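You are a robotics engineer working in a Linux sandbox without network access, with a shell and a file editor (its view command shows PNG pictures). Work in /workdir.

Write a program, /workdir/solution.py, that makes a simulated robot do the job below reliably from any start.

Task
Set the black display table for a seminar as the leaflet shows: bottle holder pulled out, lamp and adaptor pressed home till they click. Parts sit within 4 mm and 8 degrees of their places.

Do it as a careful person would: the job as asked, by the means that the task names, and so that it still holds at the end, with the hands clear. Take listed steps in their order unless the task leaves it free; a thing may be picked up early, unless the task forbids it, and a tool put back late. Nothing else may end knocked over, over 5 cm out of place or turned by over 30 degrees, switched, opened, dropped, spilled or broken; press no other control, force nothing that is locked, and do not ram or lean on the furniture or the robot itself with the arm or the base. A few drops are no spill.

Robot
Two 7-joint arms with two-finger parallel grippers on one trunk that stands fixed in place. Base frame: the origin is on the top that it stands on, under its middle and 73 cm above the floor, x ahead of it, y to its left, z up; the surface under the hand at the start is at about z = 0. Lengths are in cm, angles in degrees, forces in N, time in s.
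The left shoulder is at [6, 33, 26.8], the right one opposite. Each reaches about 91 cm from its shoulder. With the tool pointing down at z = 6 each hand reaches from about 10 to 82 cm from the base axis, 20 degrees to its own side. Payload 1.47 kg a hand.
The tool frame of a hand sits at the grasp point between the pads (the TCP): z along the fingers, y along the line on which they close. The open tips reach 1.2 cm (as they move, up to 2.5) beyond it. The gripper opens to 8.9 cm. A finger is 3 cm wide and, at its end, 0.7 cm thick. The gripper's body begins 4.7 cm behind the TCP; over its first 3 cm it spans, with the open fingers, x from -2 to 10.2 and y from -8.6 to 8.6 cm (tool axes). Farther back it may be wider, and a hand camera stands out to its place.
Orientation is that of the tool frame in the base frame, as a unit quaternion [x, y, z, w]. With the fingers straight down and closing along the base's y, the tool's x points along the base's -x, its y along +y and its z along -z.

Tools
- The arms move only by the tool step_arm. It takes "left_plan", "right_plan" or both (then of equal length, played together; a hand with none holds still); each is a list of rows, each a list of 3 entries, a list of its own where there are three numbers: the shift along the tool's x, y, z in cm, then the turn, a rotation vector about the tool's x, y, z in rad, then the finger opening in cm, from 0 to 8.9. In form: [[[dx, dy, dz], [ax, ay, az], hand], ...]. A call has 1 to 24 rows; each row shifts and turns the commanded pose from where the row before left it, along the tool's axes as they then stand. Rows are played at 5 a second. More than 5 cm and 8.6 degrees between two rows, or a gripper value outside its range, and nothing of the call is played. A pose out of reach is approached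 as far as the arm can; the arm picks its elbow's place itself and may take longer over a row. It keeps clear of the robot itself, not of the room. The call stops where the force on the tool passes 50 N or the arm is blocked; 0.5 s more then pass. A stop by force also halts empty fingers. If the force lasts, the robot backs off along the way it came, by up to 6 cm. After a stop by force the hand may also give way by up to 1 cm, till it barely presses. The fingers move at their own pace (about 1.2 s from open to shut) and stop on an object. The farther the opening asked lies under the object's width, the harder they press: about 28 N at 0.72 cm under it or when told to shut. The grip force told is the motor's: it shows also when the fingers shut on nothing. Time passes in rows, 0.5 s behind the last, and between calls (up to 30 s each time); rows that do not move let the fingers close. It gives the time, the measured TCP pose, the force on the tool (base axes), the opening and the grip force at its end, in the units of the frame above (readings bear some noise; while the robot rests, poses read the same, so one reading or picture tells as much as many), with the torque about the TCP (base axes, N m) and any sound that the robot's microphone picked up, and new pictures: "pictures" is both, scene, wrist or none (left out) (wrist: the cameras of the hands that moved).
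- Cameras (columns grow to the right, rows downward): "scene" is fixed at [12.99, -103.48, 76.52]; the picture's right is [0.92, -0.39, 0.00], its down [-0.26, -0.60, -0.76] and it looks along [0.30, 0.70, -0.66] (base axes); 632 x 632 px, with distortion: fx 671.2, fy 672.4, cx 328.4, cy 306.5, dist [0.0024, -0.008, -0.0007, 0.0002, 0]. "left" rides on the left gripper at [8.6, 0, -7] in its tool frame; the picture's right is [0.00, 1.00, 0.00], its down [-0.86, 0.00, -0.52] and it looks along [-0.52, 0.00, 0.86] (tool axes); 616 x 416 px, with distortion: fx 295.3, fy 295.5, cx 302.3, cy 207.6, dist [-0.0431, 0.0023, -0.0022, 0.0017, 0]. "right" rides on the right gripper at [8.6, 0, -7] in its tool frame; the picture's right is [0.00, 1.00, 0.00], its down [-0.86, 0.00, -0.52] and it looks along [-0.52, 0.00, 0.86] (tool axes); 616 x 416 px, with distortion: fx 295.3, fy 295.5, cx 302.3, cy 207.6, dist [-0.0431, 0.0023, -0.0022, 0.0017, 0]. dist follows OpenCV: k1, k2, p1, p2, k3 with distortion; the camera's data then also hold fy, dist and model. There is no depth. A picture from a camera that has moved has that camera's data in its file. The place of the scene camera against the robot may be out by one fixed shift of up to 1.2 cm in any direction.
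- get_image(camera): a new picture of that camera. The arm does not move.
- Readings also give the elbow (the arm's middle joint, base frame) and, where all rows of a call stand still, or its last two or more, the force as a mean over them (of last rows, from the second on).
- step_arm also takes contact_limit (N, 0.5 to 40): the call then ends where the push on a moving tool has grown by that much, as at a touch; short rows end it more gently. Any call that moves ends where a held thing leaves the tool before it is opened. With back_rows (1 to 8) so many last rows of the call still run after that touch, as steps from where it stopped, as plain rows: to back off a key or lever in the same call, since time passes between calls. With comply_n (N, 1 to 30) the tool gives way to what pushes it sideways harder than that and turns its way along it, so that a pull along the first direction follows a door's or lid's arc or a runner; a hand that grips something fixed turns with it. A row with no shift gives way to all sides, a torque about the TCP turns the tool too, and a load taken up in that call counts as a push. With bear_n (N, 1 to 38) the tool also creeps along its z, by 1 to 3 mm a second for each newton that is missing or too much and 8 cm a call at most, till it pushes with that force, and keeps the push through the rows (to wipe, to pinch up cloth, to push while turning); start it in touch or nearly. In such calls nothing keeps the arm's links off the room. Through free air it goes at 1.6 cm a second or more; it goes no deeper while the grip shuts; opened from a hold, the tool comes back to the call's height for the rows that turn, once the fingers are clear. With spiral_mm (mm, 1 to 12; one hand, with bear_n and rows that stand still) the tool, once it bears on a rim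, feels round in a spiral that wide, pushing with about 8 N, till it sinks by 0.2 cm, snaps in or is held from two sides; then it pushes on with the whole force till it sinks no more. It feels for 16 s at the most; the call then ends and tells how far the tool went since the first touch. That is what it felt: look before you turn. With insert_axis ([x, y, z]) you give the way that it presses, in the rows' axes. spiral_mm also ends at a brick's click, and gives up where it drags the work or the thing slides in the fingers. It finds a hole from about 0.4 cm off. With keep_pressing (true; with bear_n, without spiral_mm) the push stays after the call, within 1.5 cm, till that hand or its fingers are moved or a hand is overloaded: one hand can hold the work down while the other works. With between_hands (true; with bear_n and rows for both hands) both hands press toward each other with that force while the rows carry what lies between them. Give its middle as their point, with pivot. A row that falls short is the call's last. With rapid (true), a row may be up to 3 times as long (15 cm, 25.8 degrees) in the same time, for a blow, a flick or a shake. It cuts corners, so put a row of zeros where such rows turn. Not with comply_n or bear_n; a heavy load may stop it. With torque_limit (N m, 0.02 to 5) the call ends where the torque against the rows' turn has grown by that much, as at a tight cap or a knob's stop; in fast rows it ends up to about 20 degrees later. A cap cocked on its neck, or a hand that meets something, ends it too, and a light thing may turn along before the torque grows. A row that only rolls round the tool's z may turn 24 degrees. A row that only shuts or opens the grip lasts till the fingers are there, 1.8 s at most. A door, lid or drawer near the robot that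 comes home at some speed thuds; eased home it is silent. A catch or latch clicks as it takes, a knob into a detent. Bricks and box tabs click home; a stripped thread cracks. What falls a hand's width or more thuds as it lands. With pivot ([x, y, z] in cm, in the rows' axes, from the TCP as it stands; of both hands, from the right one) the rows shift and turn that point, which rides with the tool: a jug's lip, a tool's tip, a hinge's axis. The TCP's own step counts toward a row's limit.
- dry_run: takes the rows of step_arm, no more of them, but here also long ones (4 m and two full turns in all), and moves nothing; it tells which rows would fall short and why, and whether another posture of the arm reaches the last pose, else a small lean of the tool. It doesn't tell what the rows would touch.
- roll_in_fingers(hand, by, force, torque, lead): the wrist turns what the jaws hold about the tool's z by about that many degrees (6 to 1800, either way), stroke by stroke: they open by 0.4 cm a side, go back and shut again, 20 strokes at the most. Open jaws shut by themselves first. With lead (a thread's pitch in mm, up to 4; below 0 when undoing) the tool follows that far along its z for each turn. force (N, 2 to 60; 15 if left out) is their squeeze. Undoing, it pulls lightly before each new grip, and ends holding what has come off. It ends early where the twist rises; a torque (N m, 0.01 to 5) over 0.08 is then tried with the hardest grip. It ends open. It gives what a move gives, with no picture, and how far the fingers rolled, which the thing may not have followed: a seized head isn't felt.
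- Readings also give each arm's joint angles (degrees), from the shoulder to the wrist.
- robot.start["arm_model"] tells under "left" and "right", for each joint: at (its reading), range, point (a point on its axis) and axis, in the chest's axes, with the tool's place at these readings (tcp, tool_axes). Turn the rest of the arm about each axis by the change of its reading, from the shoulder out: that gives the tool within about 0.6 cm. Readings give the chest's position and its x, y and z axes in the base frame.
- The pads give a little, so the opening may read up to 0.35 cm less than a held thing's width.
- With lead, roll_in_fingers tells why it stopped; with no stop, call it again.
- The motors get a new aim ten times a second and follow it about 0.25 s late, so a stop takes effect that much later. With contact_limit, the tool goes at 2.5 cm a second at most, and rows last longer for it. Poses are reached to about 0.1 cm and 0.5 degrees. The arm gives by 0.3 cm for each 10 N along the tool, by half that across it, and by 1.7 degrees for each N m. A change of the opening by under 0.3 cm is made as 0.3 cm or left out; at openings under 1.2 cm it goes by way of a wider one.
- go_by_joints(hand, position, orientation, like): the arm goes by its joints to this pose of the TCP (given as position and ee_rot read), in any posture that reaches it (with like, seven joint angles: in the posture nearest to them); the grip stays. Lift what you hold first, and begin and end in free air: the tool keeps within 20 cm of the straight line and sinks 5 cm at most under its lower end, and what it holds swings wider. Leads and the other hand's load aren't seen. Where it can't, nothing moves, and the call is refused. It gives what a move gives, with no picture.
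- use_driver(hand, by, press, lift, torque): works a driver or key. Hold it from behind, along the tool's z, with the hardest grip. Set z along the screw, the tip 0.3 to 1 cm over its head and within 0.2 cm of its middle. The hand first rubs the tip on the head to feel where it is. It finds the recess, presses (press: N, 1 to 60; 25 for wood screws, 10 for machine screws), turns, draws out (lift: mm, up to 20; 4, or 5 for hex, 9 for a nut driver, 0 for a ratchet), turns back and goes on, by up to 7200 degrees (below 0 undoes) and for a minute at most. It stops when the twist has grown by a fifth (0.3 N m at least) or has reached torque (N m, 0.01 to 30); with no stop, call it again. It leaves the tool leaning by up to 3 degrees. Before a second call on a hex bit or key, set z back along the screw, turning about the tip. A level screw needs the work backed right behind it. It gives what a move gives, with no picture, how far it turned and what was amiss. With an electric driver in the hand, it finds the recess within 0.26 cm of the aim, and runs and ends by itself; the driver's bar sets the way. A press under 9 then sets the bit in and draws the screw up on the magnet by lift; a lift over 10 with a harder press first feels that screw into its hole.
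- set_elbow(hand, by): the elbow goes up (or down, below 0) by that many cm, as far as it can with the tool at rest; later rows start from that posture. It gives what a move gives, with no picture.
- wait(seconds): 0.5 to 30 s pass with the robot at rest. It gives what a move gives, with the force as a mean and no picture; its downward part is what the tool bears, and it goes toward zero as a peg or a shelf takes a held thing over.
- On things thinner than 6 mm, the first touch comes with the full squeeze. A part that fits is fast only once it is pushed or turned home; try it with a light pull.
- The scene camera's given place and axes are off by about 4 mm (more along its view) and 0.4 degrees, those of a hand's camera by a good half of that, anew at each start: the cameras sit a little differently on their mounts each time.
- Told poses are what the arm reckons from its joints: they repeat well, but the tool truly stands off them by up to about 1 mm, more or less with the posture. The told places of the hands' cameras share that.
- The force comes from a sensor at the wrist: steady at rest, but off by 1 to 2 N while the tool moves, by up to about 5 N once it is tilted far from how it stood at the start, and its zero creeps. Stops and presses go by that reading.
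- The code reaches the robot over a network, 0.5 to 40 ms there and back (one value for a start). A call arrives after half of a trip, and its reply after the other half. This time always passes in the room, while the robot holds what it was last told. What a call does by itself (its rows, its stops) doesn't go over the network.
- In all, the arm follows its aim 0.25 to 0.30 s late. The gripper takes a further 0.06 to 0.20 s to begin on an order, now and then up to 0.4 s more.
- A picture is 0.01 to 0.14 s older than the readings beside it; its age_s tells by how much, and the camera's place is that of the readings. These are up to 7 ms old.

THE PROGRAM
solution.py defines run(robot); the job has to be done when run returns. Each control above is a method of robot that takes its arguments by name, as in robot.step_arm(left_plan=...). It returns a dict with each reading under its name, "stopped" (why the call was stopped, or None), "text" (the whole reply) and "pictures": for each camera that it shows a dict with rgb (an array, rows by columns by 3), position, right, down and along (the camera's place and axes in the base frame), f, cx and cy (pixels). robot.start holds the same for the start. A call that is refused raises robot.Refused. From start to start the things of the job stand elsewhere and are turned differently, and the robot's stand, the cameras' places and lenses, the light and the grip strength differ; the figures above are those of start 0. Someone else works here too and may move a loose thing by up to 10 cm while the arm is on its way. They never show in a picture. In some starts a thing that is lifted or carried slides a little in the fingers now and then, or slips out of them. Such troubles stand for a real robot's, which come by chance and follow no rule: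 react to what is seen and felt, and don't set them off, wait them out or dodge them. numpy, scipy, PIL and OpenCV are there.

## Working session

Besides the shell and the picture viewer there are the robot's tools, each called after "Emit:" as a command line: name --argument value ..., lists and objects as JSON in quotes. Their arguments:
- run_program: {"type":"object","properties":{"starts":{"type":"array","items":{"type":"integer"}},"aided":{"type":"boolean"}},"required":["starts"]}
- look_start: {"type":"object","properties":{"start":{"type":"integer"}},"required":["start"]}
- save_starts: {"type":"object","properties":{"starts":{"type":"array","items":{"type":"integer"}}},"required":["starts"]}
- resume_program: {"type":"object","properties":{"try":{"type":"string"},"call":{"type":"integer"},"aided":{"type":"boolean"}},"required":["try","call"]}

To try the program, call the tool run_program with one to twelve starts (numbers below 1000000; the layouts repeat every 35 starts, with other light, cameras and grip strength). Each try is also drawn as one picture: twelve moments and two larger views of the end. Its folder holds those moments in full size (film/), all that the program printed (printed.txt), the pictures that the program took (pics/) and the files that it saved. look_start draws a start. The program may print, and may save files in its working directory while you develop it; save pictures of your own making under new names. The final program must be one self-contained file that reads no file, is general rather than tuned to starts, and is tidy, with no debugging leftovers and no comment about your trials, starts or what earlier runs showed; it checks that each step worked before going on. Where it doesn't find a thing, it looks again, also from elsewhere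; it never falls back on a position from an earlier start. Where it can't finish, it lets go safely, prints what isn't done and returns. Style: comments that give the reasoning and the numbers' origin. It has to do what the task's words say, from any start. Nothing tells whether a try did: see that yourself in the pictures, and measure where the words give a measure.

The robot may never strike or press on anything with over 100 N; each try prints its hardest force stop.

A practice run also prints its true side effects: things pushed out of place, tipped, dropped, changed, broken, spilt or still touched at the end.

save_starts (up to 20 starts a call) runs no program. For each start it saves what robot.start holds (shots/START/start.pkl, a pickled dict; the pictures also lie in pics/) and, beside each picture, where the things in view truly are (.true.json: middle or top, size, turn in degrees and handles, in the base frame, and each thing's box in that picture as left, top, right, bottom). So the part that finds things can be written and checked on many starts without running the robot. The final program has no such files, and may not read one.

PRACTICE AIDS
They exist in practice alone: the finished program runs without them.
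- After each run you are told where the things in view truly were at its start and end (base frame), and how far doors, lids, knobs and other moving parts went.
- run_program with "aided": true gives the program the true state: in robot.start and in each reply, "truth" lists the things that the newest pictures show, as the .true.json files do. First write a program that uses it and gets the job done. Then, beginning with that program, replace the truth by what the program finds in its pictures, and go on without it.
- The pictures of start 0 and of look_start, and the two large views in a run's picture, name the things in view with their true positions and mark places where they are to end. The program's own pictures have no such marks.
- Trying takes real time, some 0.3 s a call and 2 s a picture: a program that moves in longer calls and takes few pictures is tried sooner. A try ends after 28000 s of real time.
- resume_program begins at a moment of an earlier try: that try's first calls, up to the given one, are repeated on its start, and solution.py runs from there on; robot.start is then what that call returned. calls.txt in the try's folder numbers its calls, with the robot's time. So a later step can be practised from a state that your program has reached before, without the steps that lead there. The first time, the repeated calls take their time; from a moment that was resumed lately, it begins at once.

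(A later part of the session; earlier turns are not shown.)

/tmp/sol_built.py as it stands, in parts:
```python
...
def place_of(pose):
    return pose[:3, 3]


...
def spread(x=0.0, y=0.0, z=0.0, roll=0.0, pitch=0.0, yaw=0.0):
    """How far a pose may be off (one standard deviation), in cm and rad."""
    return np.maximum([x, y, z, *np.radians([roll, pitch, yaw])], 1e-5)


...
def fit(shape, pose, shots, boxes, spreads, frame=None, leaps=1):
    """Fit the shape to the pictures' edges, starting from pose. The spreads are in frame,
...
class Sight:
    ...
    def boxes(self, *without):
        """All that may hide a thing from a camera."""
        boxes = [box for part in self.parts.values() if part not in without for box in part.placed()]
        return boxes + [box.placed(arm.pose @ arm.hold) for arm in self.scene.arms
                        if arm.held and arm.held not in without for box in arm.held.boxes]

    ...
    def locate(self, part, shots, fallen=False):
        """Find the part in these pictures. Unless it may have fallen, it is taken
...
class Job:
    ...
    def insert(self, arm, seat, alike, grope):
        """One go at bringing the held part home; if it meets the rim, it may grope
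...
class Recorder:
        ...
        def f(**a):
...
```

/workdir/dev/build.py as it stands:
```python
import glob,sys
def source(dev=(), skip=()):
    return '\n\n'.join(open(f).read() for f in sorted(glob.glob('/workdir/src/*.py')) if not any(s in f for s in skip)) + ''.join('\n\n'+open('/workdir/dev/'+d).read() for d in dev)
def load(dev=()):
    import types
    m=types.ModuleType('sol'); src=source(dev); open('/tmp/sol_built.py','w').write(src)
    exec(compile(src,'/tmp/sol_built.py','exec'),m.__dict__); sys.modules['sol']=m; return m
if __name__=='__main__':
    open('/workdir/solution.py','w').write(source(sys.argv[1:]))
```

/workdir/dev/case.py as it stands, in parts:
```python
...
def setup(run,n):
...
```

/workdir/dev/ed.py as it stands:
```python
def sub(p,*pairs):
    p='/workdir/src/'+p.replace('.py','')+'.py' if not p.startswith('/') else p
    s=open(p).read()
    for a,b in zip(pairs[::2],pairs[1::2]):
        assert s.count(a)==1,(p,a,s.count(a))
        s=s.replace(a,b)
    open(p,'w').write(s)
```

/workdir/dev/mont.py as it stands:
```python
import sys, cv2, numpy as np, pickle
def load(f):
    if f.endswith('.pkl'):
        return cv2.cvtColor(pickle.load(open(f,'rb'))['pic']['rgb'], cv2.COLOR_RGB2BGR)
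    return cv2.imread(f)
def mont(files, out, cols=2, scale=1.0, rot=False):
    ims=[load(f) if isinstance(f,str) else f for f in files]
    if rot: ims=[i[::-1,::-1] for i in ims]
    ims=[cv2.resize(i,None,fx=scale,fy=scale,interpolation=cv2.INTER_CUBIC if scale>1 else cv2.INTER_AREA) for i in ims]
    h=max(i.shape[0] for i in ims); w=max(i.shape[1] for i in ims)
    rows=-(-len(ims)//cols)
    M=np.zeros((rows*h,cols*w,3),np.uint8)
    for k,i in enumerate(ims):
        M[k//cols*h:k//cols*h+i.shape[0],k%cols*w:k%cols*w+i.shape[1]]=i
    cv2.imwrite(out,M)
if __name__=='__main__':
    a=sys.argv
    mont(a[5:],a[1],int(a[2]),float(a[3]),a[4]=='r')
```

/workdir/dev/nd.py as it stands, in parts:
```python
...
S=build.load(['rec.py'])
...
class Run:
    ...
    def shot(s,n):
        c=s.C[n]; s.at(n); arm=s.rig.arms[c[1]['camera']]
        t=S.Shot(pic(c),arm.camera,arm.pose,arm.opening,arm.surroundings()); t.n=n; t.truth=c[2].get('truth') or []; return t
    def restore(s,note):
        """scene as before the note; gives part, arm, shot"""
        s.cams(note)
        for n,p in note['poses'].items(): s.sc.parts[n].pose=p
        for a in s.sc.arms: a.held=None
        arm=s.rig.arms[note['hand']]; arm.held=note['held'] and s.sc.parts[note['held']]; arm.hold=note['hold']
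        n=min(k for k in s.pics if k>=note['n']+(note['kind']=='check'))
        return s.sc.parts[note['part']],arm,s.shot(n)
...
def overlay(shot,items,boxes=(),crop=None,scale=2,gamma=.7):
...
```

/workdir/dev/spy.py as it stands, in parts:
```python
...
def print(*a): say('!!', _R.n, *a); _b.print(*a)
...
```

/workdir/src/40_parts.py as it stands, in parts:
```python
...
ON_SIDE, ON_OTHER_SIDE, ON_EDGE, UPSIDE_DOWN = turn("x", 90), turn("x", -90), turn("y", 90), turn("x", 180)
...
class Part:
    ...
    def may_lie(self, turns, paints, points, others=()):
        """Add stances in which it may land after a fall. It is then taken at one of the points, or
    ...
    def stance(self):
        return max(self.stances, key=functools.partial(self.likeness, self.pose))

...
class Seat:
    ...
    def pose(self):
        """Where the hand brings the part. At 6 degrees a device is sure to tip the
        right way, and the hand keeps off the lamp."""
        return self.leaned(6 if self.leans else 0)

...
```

Emit:
run_program --starts '[215,216,217,218]' --aided true

```text
start 215: the program ran to its end; ended at 2045 s after 1203 calls; force stops 0; side effects: none; picture: runs/024_start215/film.png
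truly, at the start (base frame, cm): small bottle middle [23.2, 7.7, 8.3], turned 103.0 degrees; display tablet middle [33.4, -34.4, 8.1], turned -8.0 degrees; phone middle [32.8, -39.1, 8.2], turned -8.0 degrees; board marker middle [48.9, 37.5, 7.1], turned -122.0 degrees; board marker middle [45.7, 32.4, 7.1], turned -122.0 degrees; lamp post middle [53.4, 27.4, 9.7], turned -122.0 degrees; lamp head middle [20.0, -17.4, 1.0], turned -170.0 degrees; leaflet middle [58.4, -1.4, 20.0], turned -91.0 degrees; display table bottle holder middle [35.5, 16.4, 5.0], slid to 0.0 (shut 0.0, open 8.6); adaptor rest middle [23.9, -7.6, 1.3], turned -90.0 degrees; device block middle [33.1, -36.8, 1.5], turned -98.0 degrees; marker board middle [51.2, 32.4, 1.8], turned -122.0 degrees; model table middle [27.2, 48.4, 2.7], turned -90.0 degrees
truly, at the end (base frame, cm): small bottle middle [37.7, 16.6, 15.0], turned 80.0 degrees; display tablet middle [28.9, -3.4, 11.2], turned 90.0 degrees; phone middle [35.8, -19.9, 11.5], turned 90.0 degrees; board marker middle [48.8, 37.6, 7.1], turned -122.0 degrees; board marker middle [31.7, -25.0, 0.7], turned 21.0 degrees; pen block middle [39.6, 4.9, 6.9], turned -90.0 degrees; lamp post middle [39.6, -24.3, 12.7], turned -90.0 degrees; lamp head middle [39.7, -18.7, 20.8], turned -91.0 degrees; mains adaptor middle [13.6, -11.7, 3.0], turned -126.0 degrees
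truly, parts that move: display table bottle holder slides from 0 (shut) to 86 (open) mm: 0 at the start, 0 to 0 on the way, 0 at the end
Trouble: the pen block was let fall
Trouble: the first marker was let fall
Trouble: no hand gets at the first marker
Trouble: the adaptor was let fall
Trouble: the adaptor did not go home
Trouble: the adaptor did not go home
Trouble: the fingers met something at the adaptor
Trouble: the fingers met something at the adaptor
Trouble: the fingers met something at the adaptor
Trouble: the fingers met something at the adaptor
Trouble: the lamp post was let fall
Trouble: the lamp head was let fall
Trouble: the phone was let fall
Trouble: no free way for the left arm
Trouble: the left arm did not arrive: stopped (left hand): the held thing left the tool; the commanded pose is now the measured one
Trouble: the phone slipped out of the fingers
Trouble: no hand gets at the phone

start 216: the program ran to its end; ended at 1621 s after 922 calls; force stops 0; side effects: none; picture: runs/024_start216/film.png
truly, at the start (base frame, cm): small bottle middle [25.7, 9.1, 8.3], turned -46.0 degrees; display tablet middle [28.0, -35.2, 8.1], turned 6.0 degrees; phone middle [28.4, -39.9, 8.2], turned 6.0 degrees; board marker middle [45.3, 39.5, 7.1], turned -82.0 degrees; board marker middle [46.2, 33.5, 7.1], turned -82.0 degrees; lamp post middle [55.3, 34.6, 9.7], turned -82.0 degrees; lamp head middle [13.5, -17.7, 1.0], turned -65.0 degrees; mains adaptor middle [15.4, -1.5, 3.0], turned 105.0 degrees; leaflet middle [55.1, -3.6, 20.0], turned -82.0 degrees; marker board middle [50.4, 37.0, 1.8], turned -82.0 degrees; adaptor rest middle [23.9, -7.6, 1.3], turned -90.0 degrees; model table middle [27.1, 48.5, 2.7], turned -90.0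 degrees; device block middle [28.2, -37.6, 1.5], turned -84.0 degrees; model star base middle [44.1, 56.9, 2.2], turned -90.0 degrees; model table rest middle [27.4, 53.2, 1.4], turned -90.0 degrees; model bottle middle [31.8, 61.4, 3.5], turned -90.0 degrees
truly, at the end (base frame, cm): small bottle middle [25.7, 9.1, 8.3], turned -46.0 degrees; display tablet middle [28.9, -3.5, 11.2], turned 90.0 degrees; phone middle [9.1, -15.0, 0.4], turned 134.0 degrees; board marker middle [45.3, 39.5, 7.1], turned -82.0 degrees; board marker middle [39.5, 3.2, 11.4], turned 29.0 degrees; pen block middle [39.5, 4.9, 6.9], turned -90.0 degrees; lamp post middle [39.6, -24.3, 12.7], turned -90.0 degrees; lamp head middle [20.3, -15.5, 1.3], turned 10.0 degrees; mains adaptor middle [40.1, -12.0, 8.3], turned 90.0 degrees
truly, parts that move: display table bottle holder slides from 0 (shut) to 86 (open) mm: 0 at the start, 0 to 0 on the way, 0 at the end
Trouble: the pen block was let fall
Trouble: the first marker was let fall
Trouble: the adaptor was let fall
Trouble: the right arm did not arrive: stopped (right hand): the held thing left the tool; the commanded pose is now the measured one
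Trouble: the lamp post was let fall
Trouble: the lamp head was let fall
Trouble: the lamp head is not to be seen
Trouble: the phone was let fall
Trouble: no hand gets at the phone

start 217: the program ran to its end; ended at 1388 s after 855 calls; force stops 0; side effects: none; picture: runs/024_start217/film.png
truly, at the start (base frame, cm): small bottle middle [24.7, 17.6, 8.3], turned -48.0 degrees; display tablet middle [33.3, -31.1, 8.1], turned -25.0 degrees; phone middle [31.3, -35.4, 8.2], turned -25.0 degrees; board marker middle [40.7, 33.6, 7.1], turned -61.0 degrees; board marker middle [43.6, 28.3, 7.1], turned -61.0 degrees; pen block middle [17.2, 5.3, 2.2], turned -85.0 degrees; lamp post middle [51.8, 32.6, 9.7], turned -61.0 degrees; lamp head middle [14.5, -18.9, 1.0], turned -69.0 degrees; mains adaptor middle [16.5, 15.7, 3.0], turned 122.0 degrees; leaflet middle [55.8, 0.3, 20.0], turned -88.0 degrees; display table bottle holder middle [35.5, 16.4, 5.0], slid to -0.0 (shut 0.0, open 8.6); adaptor rest middle [23.9, -7.6, 1.3], turned -90.0 degrees; marker board middle [46.4, 33.1, 1.8], turned -61.0 degrees; model table middle [27.1, 48.5, 2.7], turned -90.0 degrees; device block middle [32.3, -33.3, 1.5], turned -115.0 degrees; model table rest middle [27.4, 53.2, 1.4], turned -90.0 degrees
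truly, at the end (base frame, cm): small bottle middle [24.7, 17.6, 8.3], turned -48.0 degrees; display tablet middle [28.9, -3.3, 11.2], turned 90.0 degrees; phone middle [29.1, -20.5, 11.5], turned 90.0 degrees; board marker middle [40.7, 33.6, 7.1], turned -61.0 degrees; board marker middle [39.7, 3.3, 11.4], turned 146.0 degrees; pen block middle [39.6, 4.9, 6.9], turned -90.0 degrees; lamp post middle [39.6, -24.3, 12.7], turned 0.0 degrees; lamp head middle [19.3, 3.7, 1.0], turned -37.0 degrees; mains adaptor middle [40.1, -12.1, 8.4], turned -90.0 degrees
truly, parts that move: display table bottle holder slides from 0 (shut) to 86 (open) mm: -0 at the start, -0 to -0 on the way, -0 at the end
Trouble: the pen block was let fall
Trouble: the first marker was let fall
Trouble: the adaptor was let fall
Trouble: the lamp post was let fall
Trouble: the lamp head was let fall
Trouble: no hand gets at the lamp head
Trouble: the phone was let fall
Trouble: the phone was elsewhere each time the hand came

start 218: the program ran to its end; ended at 1846 s after 1068 calls; force stops 0; side effects: none; picture: runs/024_start218/film.png
truly, at the start (base frame, cm): small bottle middle [20.6, 14.1, 8.3], turned -21.0 degrees; display tablet middle [28.2, -30.3, 8.1], turned 1.0 degrees; phone middle [28.3, -35.0, 8.2], turned 1.0 degrees; board marker middle [35.4, 42.5, 7.1], turned -89.0 degrees; board marker middle [35.5, 36.5, 7.1], turned -89.0 degrees; lamp post middle [44.7, 36.4, 9.7], turned -89.0 degrees; lamp head middle [17.4, -20.0, 1.0], turned 144.0 degrees; mains adaptor middle [28.0, 34.8, 3.0], turned 108.0 degrees; leaflet middle [51.7, -1.5, 20.0], turned -92.0 degrees; marker board middle [40.2, 39.3, 1.8], turned -89.0 degrees; display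 table bottle holder middle [30.5, 21.4, 5.0], slid to 0.0 (shut 0.0, open 8.6); model table middle [22.2, 53.4, 2.7], turned -90.0 degrees; model star base middle [39.2, 61.9, 2.2], turned -90.0 degrees; model table rest middle [22.4, 58.1, 1.4], turned -90.0 degrees; model bottle middle [26.8, 66.4, 3.5], turned -90.0 degrees; adaptor rest middle [18.9, -2.6, 1.3], turned -90.0 degrees
truly, at the end (base frame, cm): display tablet middle [23.9, 1.7, 11.3], turned 90.0 degrees; board marker middle [35.4, 42.5, 7.1], turned -89.0 degrees; board marker middle [34.7, 8.2, 11.4], turned 157.0 degrees; pen block middle [34.6, 9.9, 6.9], turned 90.0 degrees; lamp post middle [34.6, -19.3, 12.7], turned -90.0 degrees; mains adaptor middle [35.1, -7.2, 8.3], turned 90.0 degrees
truly, parts that move: display table bottle holder slides from 0 (shut) to 86 (open) mm: 0 at the start, 0 to 0 on the way, 0 at the end
Trouble: the pen block was let fall
Trouble: the first marker was let fall
Trouble: the first marker did not stay where it was put
Trouble: the adaptor was let fall
Trouble: the lamp post was let fall
Trouble: the lamp head was let fall
Trouble: no hand gets at the lamp head
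Trouble: the phone was let fall
Trouble: the phone was not gripped: the fingers shut to 0.0 cm
Trouble: the phone was not gripped: the fingers shut to 0.0 cm
Trouble: the phone was not gripped: the fingers shut to 0.0 cm
Trouble: the phone was not gripped: the fingers shut to 0.0 cm
Trouble: the phone was not gripped: the fingers shut to 0.0 cm
Trouble: the phone was not gripped: the fingers shut to 0.0 cm
```

```bash
cd /workdir; for d in runs/024_*; do echo "# $d"; grep -E "DROPPED|dragplan|locate.*tilt|locate.*False|^!!|detour.*[0-9]|  plan .*tilt [1-9]|GAVEUP" $d/log.txt | awk '/DROPPED/{on=1} on' | grep -v "let fall\|Not done" | sed -E "s/, /,/g; s/np.float64//; s/'up',//; s/ +/ /g; s/Trouble: //; s/ yaw [-0-9.]+//; s/-0\.0\b/0/g; s/\.0\b//g; s/ from \[[^]]*\] to//; s/^ [0-9]+ locate [a-z ]+ [0-9]+/ @/; s/^ plan [a-z ]+ (left|right)/ p/; s/the //g; s/detour [a-z ]+/det/; s/ err \[0?\.?[-0-9.,]*\]/&/" | cut -c1-110 | awk '/^DROPPED/{printf "\n%s",$0;next}{printf " |%s",$0}' | cut -c1-900; echo; done
```

```text
# runs/024_start215

DROPPED pen block 89 [([-9.6,1.4,1.6],15,90)] | @ ([-9.6,1.3,1.7],[0,1,-0.02]) err [-0.09,-0.12,0.11] tilt 90 | det((0),[37.5,16.4,15]) | p 4.14 width 6 tilt 31.07
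DROPPED first marker 219 [([19.3,39.7,7.1],-122,0),([2.1,-22.9,0.7],21,90)] | @ False  | @ ([1.9,-23,0.7],[0,1,0]) err [-0.2,-0.11,0] tilt 90 |!! 257 no hand gets at first marker |GAVEUP put first marker in its place | p 2.2 width 4.4 tilt 15
DROPPED adaptor 288 [([-13.7,-13.2,3],-93,180)] | @ ([-13.8,-13.3,2.9],[0,0,-1]) err [-0.09,-0.13,-0.05] tilt 180 | @ ([-10,-17.8,1],[0,0,1]) err [-0.19,-0.07,0] tilt 0 | det((22.1),[14,-3,1.5]) | p 10.43 width 4.4 tilt 32.1 |!! 378 adaptor did not go home | det((22.1),[14,-3,1.5]) | p 10.41 width 4.4 tilt 34.05 |!! 444 adaptor did not go home | det((24.1),[9,-9,1.5]) | p 15.22 width 4.4 tilt 62.79 |!! 472 fingers met something at adaptor | @ ([-13.5,-13.8,2.9],[0,0,-1]) err [-0.19,-0.1,-0.05] tilt 180 | det((26.8),[9,-9,1.5]) | p 17.93 width 4.4 tilt 60.72 |!! 499 fingers met something at adaptor | @ ([-13.4,-13.8,2.9],[0,0,-1]) err [-0.16,-0.13,-0.05] tilt 180 | det((30.7),[9,-9,1.5]) | p 21.89 width 4.4 tilt 60.72 |!! 526 fingers met something at adaptor | @ ([-13.4,-13.8,3],[0,0,-1]) err [-0.13,-0.16,-0.05] tilt 180 | det((34.7),[9,-9,1.5]) | p 25.84 width 4.4 tilt 60.72 |!! 553 fing
DROPPED lamp post 575 [([23.9,29.6,9.7],-122,0)] | @ ([-2.8,7.7,8.5],[0,0,1]) err [-26.62,-21.94,-1.2] tilt 0 | det((4.5),[14,-3,1])
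DROPPED lamp head 651 [([-9.8,-17.8,1],176,0)] | @ ([-8.2,6.2,1],[0,0,1]) err [1.56,24,0] tilt 0
DROPPED phone 781 [([3.2,-37,8.2],-8,0)] | @ ([-12.1,-28.2,0.5],[0.02,-1,0]) err [-15.32,8.75,-7.71] tilt 0 | det((13.7),[9,15,0.4]) | p 8.48 width 6.8 tilt 15.04 |!! 856 no free way for left arm | @ ([-10.6,-24.7,0.4],[0.01,-1,-0.01]) err [-13.81,12.3,-7.79] tilt 0 | det((13.1),[9,15,0.4]) | p 7.86 width 6.8 tilt 29.68 |!! 940 left arm did not arrive: stopped (left hand): held thing left tool; commanded pose is now measured one | @ ([-13.1,-16.2,0.4],[0,-1,0]) err [-0.11,-0.05,0] tilt 90 | @ ([-16,-9.8,3],[0,0,-1]) err [-0.05,-0.19,-0.05] tilt 180 | det((9.7),[14,3,0.4]) | p 5.48 width 6.8 tilt 15 | det((4.3),[32.7,-39.2,8.2]) | p 4.23 width 6.8 tilt 14.97 |!! 1103 phone slipped out of fingers | @ False  | @ False  | @ ([0.8,49.9,2.1],[-0.07,-0.97,0.23]) err [-5.44,67.69,-9.36] tilt 33 |!! 1183 no hand gets at phone |GAVEUP put phone in its place

# runs/024_start216

DROPPED pen block 89 [([-6.2,4.9,2.2],-66,0)] | @ ([-6.2,4.8,2.2],[0,0,1]) err [-0.01,-0.13,0] tilt 0 | p 3.82 width 3.2 tilt 15
DROPPED first marker 165 [([15.7,41.5,7.1],-82,0),([-1.8,3.2,5.9],-64,0)] | @ ([-1.8,3.2,5.9],[0,0,1]) err [-0.04,-0.02,0] tilt 0
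DROPPED adaptor 242 [([-4.1,0.6,1.5],112,90)] | @ ([-4,0.6,1.5],[0,1,0]) err [0.03,-0.05,0] tilt 90 | dragplan left [-4.03,0.59,5.43] [0,0,-1] [-10.39,6,0] | @ ([-13.5,6.1,1.5],[0,1,0]) err [0.05,-0.04,0] tilt 90 | det((12.2),[14,-3,1.5]) | p 6.26 width 5.9 tilt 30 |!! 319 right arm did not arrive: stopped (right hand): held thing left tool; commanded pose is now measured on | @ ([-10.8,-14.4,2.9],[0,0,-1]) err [0.02,-0.21,-0.05] tilt 180 | det((17.9),[9,9,1.5]) | p 8.64 width 4.4 tilt 32.1 | p 5.66 width 4.4 tilt 29.55
DROPPED lamp post 439 [([-3.5,5.5,0.6],31,90)] | @ ([-3.1,5.3,0.7],[0.51,0.86,0]) err [0.39,-0.23,0.14] tilt 90 | dragplan left [-3.5,4.56,4.13] [0.35,0.61,-0.71] [-8,0,0] | @ ([-11.4,5.4,0.6],[0,1,0]) err [0.05,-0.06,0] tilt 90 | p 3.36 width 1.2 tilt 15 | p 1.52 width 2.6 tilt 15
DROPPED lamp head 553 [([-3.6,-18.5,5.2],11,75)] | @ False  | @ False  | @ False  | @ False  | @ False  |!! 654 lamp head is not to be seen |GAVEUP put lamp head in its place
DROPPED phone 716 [([-3.6,-26.4,2.1],43,80)] | @ ([-3.5,-26.6,2.1],[-0.13,0.98,0.17]) err [0.03,-0.2,-0.03] tilt 80 | det((8.8),[9,-15,0.4]) | p 2.97 width 6.8 tilt 12.56 | det((9.3),[9,-15,0.4]) | p 3.5 width 6.8 tilt 17.75 | det((7.8),[9,-15,0.4]) | p 2 width 6.8 tilt 2.46 | det((7.8),[9,-15,0.4]) | p 2 width 6.8 tilt 2.67 | det((7.8),[9,-15,0.4]) | p 2 width 6.8 tilt 2.62 |!! 903 no hand gets at phone |GAVEUP put phone in its place

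# runs/024_start217

DROPPED pen block 93 [([-10.1,-12.6,2.2],114,180)] | @ ([-10,-12.6,2.2],[0,0,-1]) err [0.06,0.01,0] tilt 180 | det((15.8),[37.7,16.5,8.3]) | p 6.73 width 6 tilt 30 | p 4.82 width 6 tilt 30.92
DROPPED first marker 202 [([11,35.6,7.1],-61,0),([-1.9,5,5.9],58,0)] | @ ([-1.8,5,5.9],[0,0,1]) err [0.04,-0.01,0] tilt 0 | p 2.2 width 4.4 tilt 15
DROPPED adaptor 277 [([-6.9,10.8,1.5],-12,90)] | @ ([-6.8,10.8,1.5],[0,1,0]) err [0.04,0.01,0] tilt 90 | det((15.3),[14,-3,1.5]) | p 6.34 width 5.9 tilt 30 | p 4.41 width 4.4 tilt 32.04
DROPPED lamp post 410 [([-2,-18.2,8.5],-8,0)] | @ ([-2,-18.3,8.5],[0,0,1]) err [0.01,-0.07,0] tilt 0 | p 1.87 width 2.6 tilt 15
DROPPED lamp head 485 [([-3.9,2,1],-37,180)] | @ ([-3.9,1.9,1],[0,0,-1]) err [0.02,-0.04,0] tilt 180 | dragplan left [-3.86,1.94,4.43] [0,0,-1] [-6.93,4,0] | @ ([-10.3,5.6,1],[0,0,-1]) err [0.04,-0.04,0] tilt 180 |!! 519 no hand gets at lamp head |GAVEUP put lamp head in its place
DROPPED phone 580 [([-14.7,-19.6,0.4],-75,90)] | @ ([-14.7,-19.6,0.1],[0,1,0]) err [-0.05,0,-0.27] tilt 90 | det((8.1),[9,-15,0.4]) | det((5.9),[31.4,-35.4,8.2]) | p 5.51 width 6.8 tilt 16.43 | p 5.68 width 6.8 tilt 16.43 | p 5.34 width 6.8 tilt 31.43 | p 5.6 width 6.8 tilt 16.43 | p 5.35 width 6.8 tilt 31.43 | p 5.61 width 6.8 tilt 16.43 | p 5.35 width 6.8 tilt 31.43 |!! 721 phone was elsewhere each time hand came | @ ([-21,-13.6,0],[0,1,0]) err [0.07,0.04,-0.36] tilt 90 | det((6.1),[31.4,-35.4,8.2]) | p 5.74 width 6.8 tilt 15.07 | p 5.58 width 6.8 tilt 30.07

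# runs/024_start218

DROPPED pen block 135 [([-3.4,-17,2.2],-54,0)] | @ ([-3.3,-17,2.2],[0,0,1]) err [0.1,-0.09,0] tilt 0 | p 3.59 width 3.2 tilt 30
DROPPED first marker 201 [([10.6,39.5,7.1],-89,0),([-19.8,-5.8,0.7],-97,90)] | @ ([-19.7,-5.8,0.7],[0,1,0]) err [0.09,-0.02,0] tilt 90 | dragplan left [-15.31,-4.59,3.65] [-0.43,-0.75,-0.5] [0,-12,0] | @ ([-19.7,-7.2,0.6],[0,1,0.02]) err [0.1,0,-0.11] tilt 90 | p 7.9 width 1.4 tilt 43.77 |!! 272 first marker did not stay where it was put | @ ([12.8,2.4,7.4],[0,1,0]) err [0.03,-0.05,0] tilt 90 | det((0),[9,-9,8.3]) | p 1.5 width 3 tilt 15
DROPPED adaptor 375 [([-19.9,-26.6,1.5],-153,90)] | @ ([-20,-26.5,1.5],[0,1,0]) err [-0.07,0.06,0] tilt 90 | p 4.26 width 4.4 tilt 30
DROPPED lamp post 471 [([-3,0.9,8.5],-111,0)] | @ ([-2.9,1,8.5],[0,0,1]) err [0.08,0.02,0] tilt 0 | p 1.5 width 2.6 tilt 15
DROPPED lamp head 550 [([-9,-21.1,1],77,180)] | @ ([-8.9,-21.1,1],[0,0,-1]) err [0.08,0,0] tilt 180 | dragplan left [-8.94,-21.07,4.43] [0,0,-1] [2,3.46,0] | @ ([-7.5,-18.5,1],[0,0,-1]) err [-0.04,-0.03,0] tilt 180 |!! 604 no hand gets at lamp head |GAVEUP put lamp head in its place
DROPPED phone 665 [([-2.2,-19.9,7],83,0)] | @ False  | @ ([10.3,-2.6,7.1],[0,-1,0]) err [12.58,17.25,0.1] tilt 0 | det((9.9),[32.7,25,7.1]) |!! 733 phone was not gripped: fingers shut to 0 cm | @ False  | @ False  | @ ([1.9,-18,12.2],[0.08,-0.07,0.99]) err [4.16,1.82,5.15] tilt 0 | p 0 width 0.8 tilt 6.1 |!! 848 phone was not gripped: fingers shut to 0 cm | @ ([2.7,-18.4,12.4],[0,0,1]) err [4.93,1.4,5.4] tilt 0 |!! 916 phone was not gripped: fingers shut to 0 cm | @ ([2.9,-18.6,11.9],[-0.01,0,1]) err [5.12,1.24,4.93] tilt 0 |!! 945 phone was not gripped: fingers shut to 0 cm | @ ([2.9,-18.6,12.4],[-0.01,0,1]) err [5.13,1.2,5.4] tilt 0 |!! 974 phone was not gripped: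 fingers shut to 0 cm | @ ([2.9,-18.7,12.4],[0,0,1]) err [5.16,1.17,5.4] tilt 0 |!! 1003 phone was not gripped: fingers shut to 0 cm |GAVEUP put phone in its place | @ ([-2.4,46.7,0.4],[0,-1,0]) err [-0.01,66.52,-6.6] tilt 0
```

```bash
cd /workdir && python3 - <<'E'
import sys; sys.path.insert(0,'/workdir/dev')
from ed import sub
sub('40_parts','''             ).may_lie([ON_SIDE, ON_OTHER_SIDE, ON_EDGE, UPSIDE_DOWN], ["white", "white", "cream"],
                       [(1.5, 0, 0), (-4.5, 0, 0)], [(5.5, 0, 0)]),
''','''             ).may_lie([ON_SIDE, ON_OTHER_SIDE], HEAD_PAINTS, [(1.5, 0, 0)], HEAD_GRIPS
             ).may_lie([ON_EDGE, UPSIDE_DOWN], HEAD_PAINTS, [], HEAD_GRIPS),
''','point == points[0]','point in points[:1]','''PHONE_GRIPS = ''','''HEAD_PAINTS, HEAD_GRIPS = ["white", "white", "cream"], [(-1.5, 0, 0), (-4.5, 0, 0), (5.5, 0, 0)]
PHONE_GRIPS = ''')
sub('60_planning',' and stance.level < 3.5:',':')
E
awk '/DROPPED adaptor/{on=1} /472 Trouble/{print;exit} on' runs/024_start215/log.txt | grep -v "shift\|TOUCH" | cut -c1-150 | sed -n '5,22p;46,60p'; awk '/DROPPED phone/{on=1} on' runs/024_start216/log.txt | grep "confirm\|insert" | cut -c1-140
```

```text
  302 locate adaptor 4 ([-13.8, -13.3, 2.9], 'up', [-0.0, 0.0, -1.0]) err [-0.09, -0.13, -0.05] yaw 0.2 tilt 180
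  302 locate lamp head 4 ([-10.0, -17.8, 1.0], 'up', [-0.0, 0.0, 1.0]) err [-0.19, -0.07, 0.0] yaw 0.3 tilt 0
  302 ends adaptor 87.23 -93.0
  318 ends lamp head 175.33 175.0
== adaptor 318 587.1 cpu 100.55
  detour adaptor (np.float64(22.1), [14.0, -3.0, 1.5])
  plan adaptor left 10.43 width 4.4 tilt 32.1
  332 check adaptor True 0.67/80 err [-0.18, -0.0, -0.05] yaw 0.9 tilt 180
  335 check adaptor True 0.65/85 err [-0.25, 0.05, -0.05] yaw 2.1 tilt 180
  340 rest 0.19/84 moved [0.0, 0.0, 0.0] ang 0.0 err [0.37, 0.38, -0.27] yaw 0.1 tilt 180
  347 hand 0.13/82 0.35 moved [0.0, 0.0, 0.0] ang 0.0 err [0.33, 0.35, -0.26] yaw 0.3 tilt 90
  350 hand 0.14/85 0.30 moved [0.0, 0.0, 0.0] ang 0.0 err [0.31, 0.27, -0.34] yaw -0.2 tilt 90
  354 hand 0.11/82 0.28 moved [0.0, 0.0, 0.0] ang 0.0 err [0.35, 0.27, -0.36] yaw 0.0 tilt 90
  355 insert False off [0.01, -0.09, 0.48]
  358 hand 0.17/82 0.35 moved [0.0, 0.0, 0.0] ang 0.0 err [0.38, 0.31, -0.39] yaw 0.1 tilt 90
  361 hand 0.10/82 0.31 moved [0.0, 0.0, 0.0] ang 0.0 err [0.39, 0.29, -0.32] yaw 0.1 tilt 90
  365 hand 0.10/83 0.27 moved [0.0, 0.0, 0.0] ang 0.0 err [0.36, 0.29, -0.36] yaw 0.0 tilt 90
  366 insert False off [0.02, -0.07, 0.48]
  432 insert False off [0.0, -0.08, 0.54]
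  435 hand 0.16/83 0.33 moved [0.0, 0.0, 0.0] ang 0.0 err [0.25, 0.27, -0.23] yaw 1.1 tilt 89
  438 hand 0.21/84 0.33 moved [0.0, 0.0, 0.0] ang 0.0 err [0.26, 0.29, -0.31] yaw 1.6 tilt 89
  442 hand 0.14/84 0.28 moved [0.0, 0.0, 0.0] ang 0.0 err [0.25, 0.27, -0.23] yaw 1.2 tilt 88
  443 insert False off [-0.01, -0.04, 0.53]
!! 444 Trouble: the adaptor did not go home
  LETGO adaptor False [13.96, -5.04, 6.68]
  451 hand 0.22/84 0.43 moved [0.27, -0.04, 0.47] ang 0.49 err [0.59, 0.28, 0.16] yaw -3.2 tilt 180
  454 hand 0.42/86 0.46 moved [0.0, 0.0, 0.0] ang 0.0 err [0.64, 0.28, 0.23] yaw -3.8 tilt 179
  456 insert True off [0.11, 0.06, -0.49]
  460 confirm adaptor True 0.88/110 off 0.70 2.1 err [0.12, -0.1, -0.08] yaw -1.5 tilt 180
== adaptor 460 777.1 cpu 125.53
  detour adaptor (np.float64(24.1), [9.0, -9.0, 1.5])
  plan adaptor left 15.22 width 4.4 tilt 62.79
  466 check adaptor True 0.70/63 err [-0.13, -0.12, -0.08] yaw -1.8 tilt 180
  803 insert True off [0.04, 0.0, -0.07]
  807 confirm phone True 0.00/0 off 0.57 2.8 err [-0.07, -0.11, -0.56] yaw -0.1 tilt 90
  827 insert True off [0.06, 0.01, 0.02]
  831 confirm phone True 0.00/0 off 0.55 2.5 err [-0.01, -0.12, -0.43] yaw 0.5 tilt 90
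  851 insert True off [0.03, -0.04, -0.04]
  855 confirm phone True 0.00/0 off 0.47 2.8 err [0.06, 0.02, -0.44] yaw 0.1 tilt 90
  875 insert True off [-0.06, -0.07, -0.11]
  879 confirm phone True 0.00/0 off 0.45 2.7 err [-0.03, -0.01, -0.43] yaw 0.5 tilt 90
  899 insert True off [-0.05, -0.03, -0.08]
  903 confirm phone True 0.00/0 off 0.44 2.7 err [-0.02, 0.01, -0.43] yaw 0.3 tilt 90
```

```bash
cd /workdir && cat > dev/t42.py <<'E'
from nd import *
ims=[]
for run,ks in (('024_start215',(330,350,469)),('024_start218',(670,))):
  R=Run(run)
  for k in ks:
    note=[n for n in R.notes if n['n']<k][-1]; part,arm,shot=R.restore(note)
    if k==670: shot=R.shot([p for p in R.pics if p>670][1])
    P=arm.pose@arm.hold if arm.held else part.pose
    ims.append(overlay(shot,[(part.shape,P,(0,0,255))],scale=1)); print(shot.n,arm.pose.round(2).tolist())
mont(ims,'v/a.png',2)
E
export OMP_NUM_THREADS=1 OPENBLAS_NUM_THREADS=1; python3 dev/t42.py
```

```text
281 [[0.42, -0.9, -0.12, 9.26], [-0.87, -0.44, 0.23, -9.0], [-0.26, 0.0, -0.97, 5.66], [0.0, 0.0, 0.0, 1.0]]
347 [[-0.11, 0.98, -0.18, 13.97], [0.49, 0.21, 0.85, -5.2], [0.87, 0.0, -0.5, 6.68], [0.0, 0.0, 0.0, 1.0]]
469 [[0.47, 0.0, 0.88, 13.94], [0.21, -0.97, -0.11, -15.95], [0.86, 0.24, -0.46, 9.51], [0.0, 0.0, 0.0, 1.0]]
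676 [[1.0, 0.0, 0.09, 30.48], [0.0, -1.0, 0.0, -17.54], [0.09, -0.0, -1.0, 28.64], [0.0, 0.0, 0.0, 1.0]]
```

View /workdir/v/a.png

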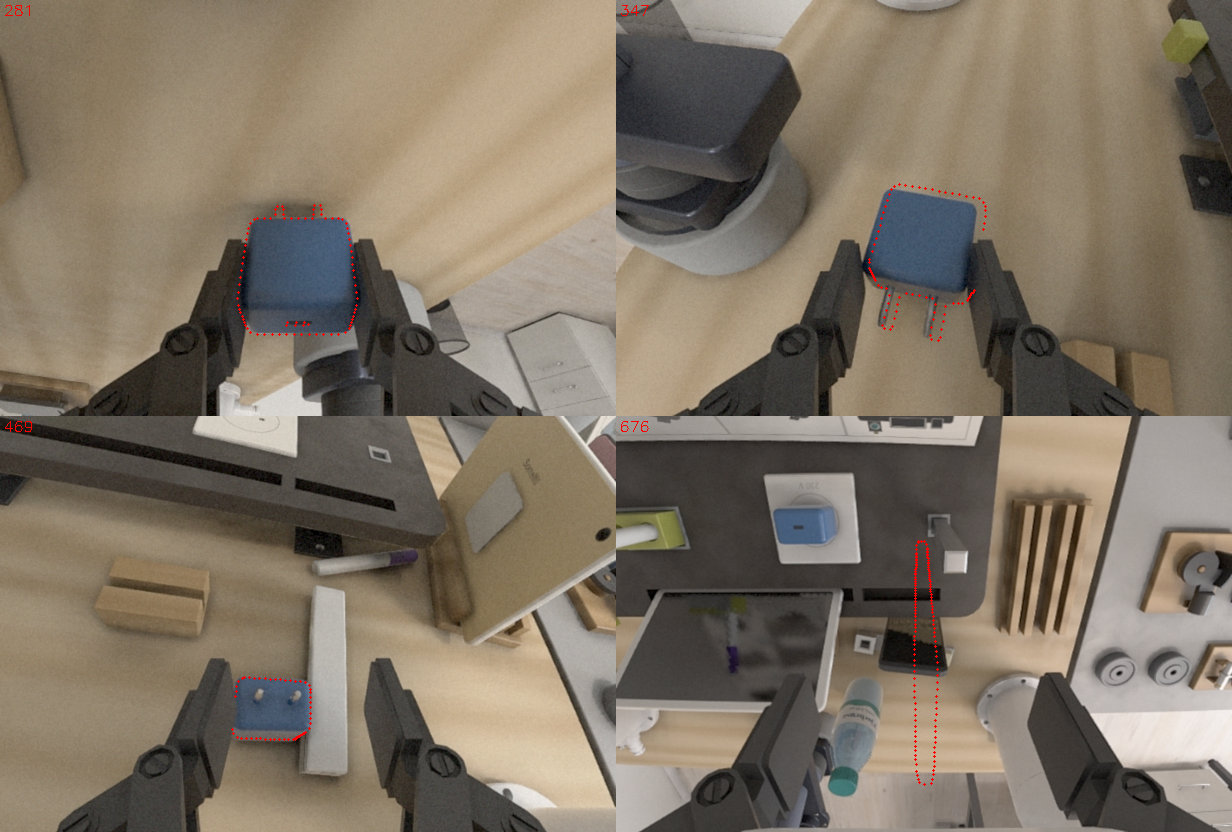

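```bash
cd /workdir && cat > dev/t43.py <<'E'
from case import *
ims=[]
for run,n in (('024_start217',580),('022_start212',692)):
    R,sc,part,shots=setup(run,n); R.si.locate(part,shots,True); P=part.pose; b=R.si.boxes(part); print(S.place_of(P),P[2,:3])
    for z in (-.1,.1,.25,.4,.55,.7):
        Q=P.copy(); Q[2,3]=z; f=S.fit(part.shape,Q,shots,b,S.spread(.3,.3,yaw=3)); print(z,round(f.support,2),f.count,end='; ')
        if z==.4: L=f.pose
    ims+=[overlay(s,[(part.shape,L,(0,255,0))],b,crop=(S.place_of(P),62),scale=3) for s in shots[:3]]
mont(ims,'v/a.png',3)
E
export OMP_NUM_THREADS=1 OPENBLAS_NUM_THREADS=1; python3 dev/t43.py
```

```text
[ 14.95 -21.6    0.13] [ 0.  1. -0.]
-0.1 0.96 524; 0.1 0.96 524; 0.25 0.92 522; 0.4 0.87 520; 0.55 0.9 519; 0.7 0.79 518; [ 21.83 -27.9    0.51] [ 0.01 -1.    0.  ]
-0.1 0.73 416; 0.1 0.79 417; 0.25 0.95 419; 0.4 0.96 420; 0.55 0.97 420; 0.7 0.95 420; 
```

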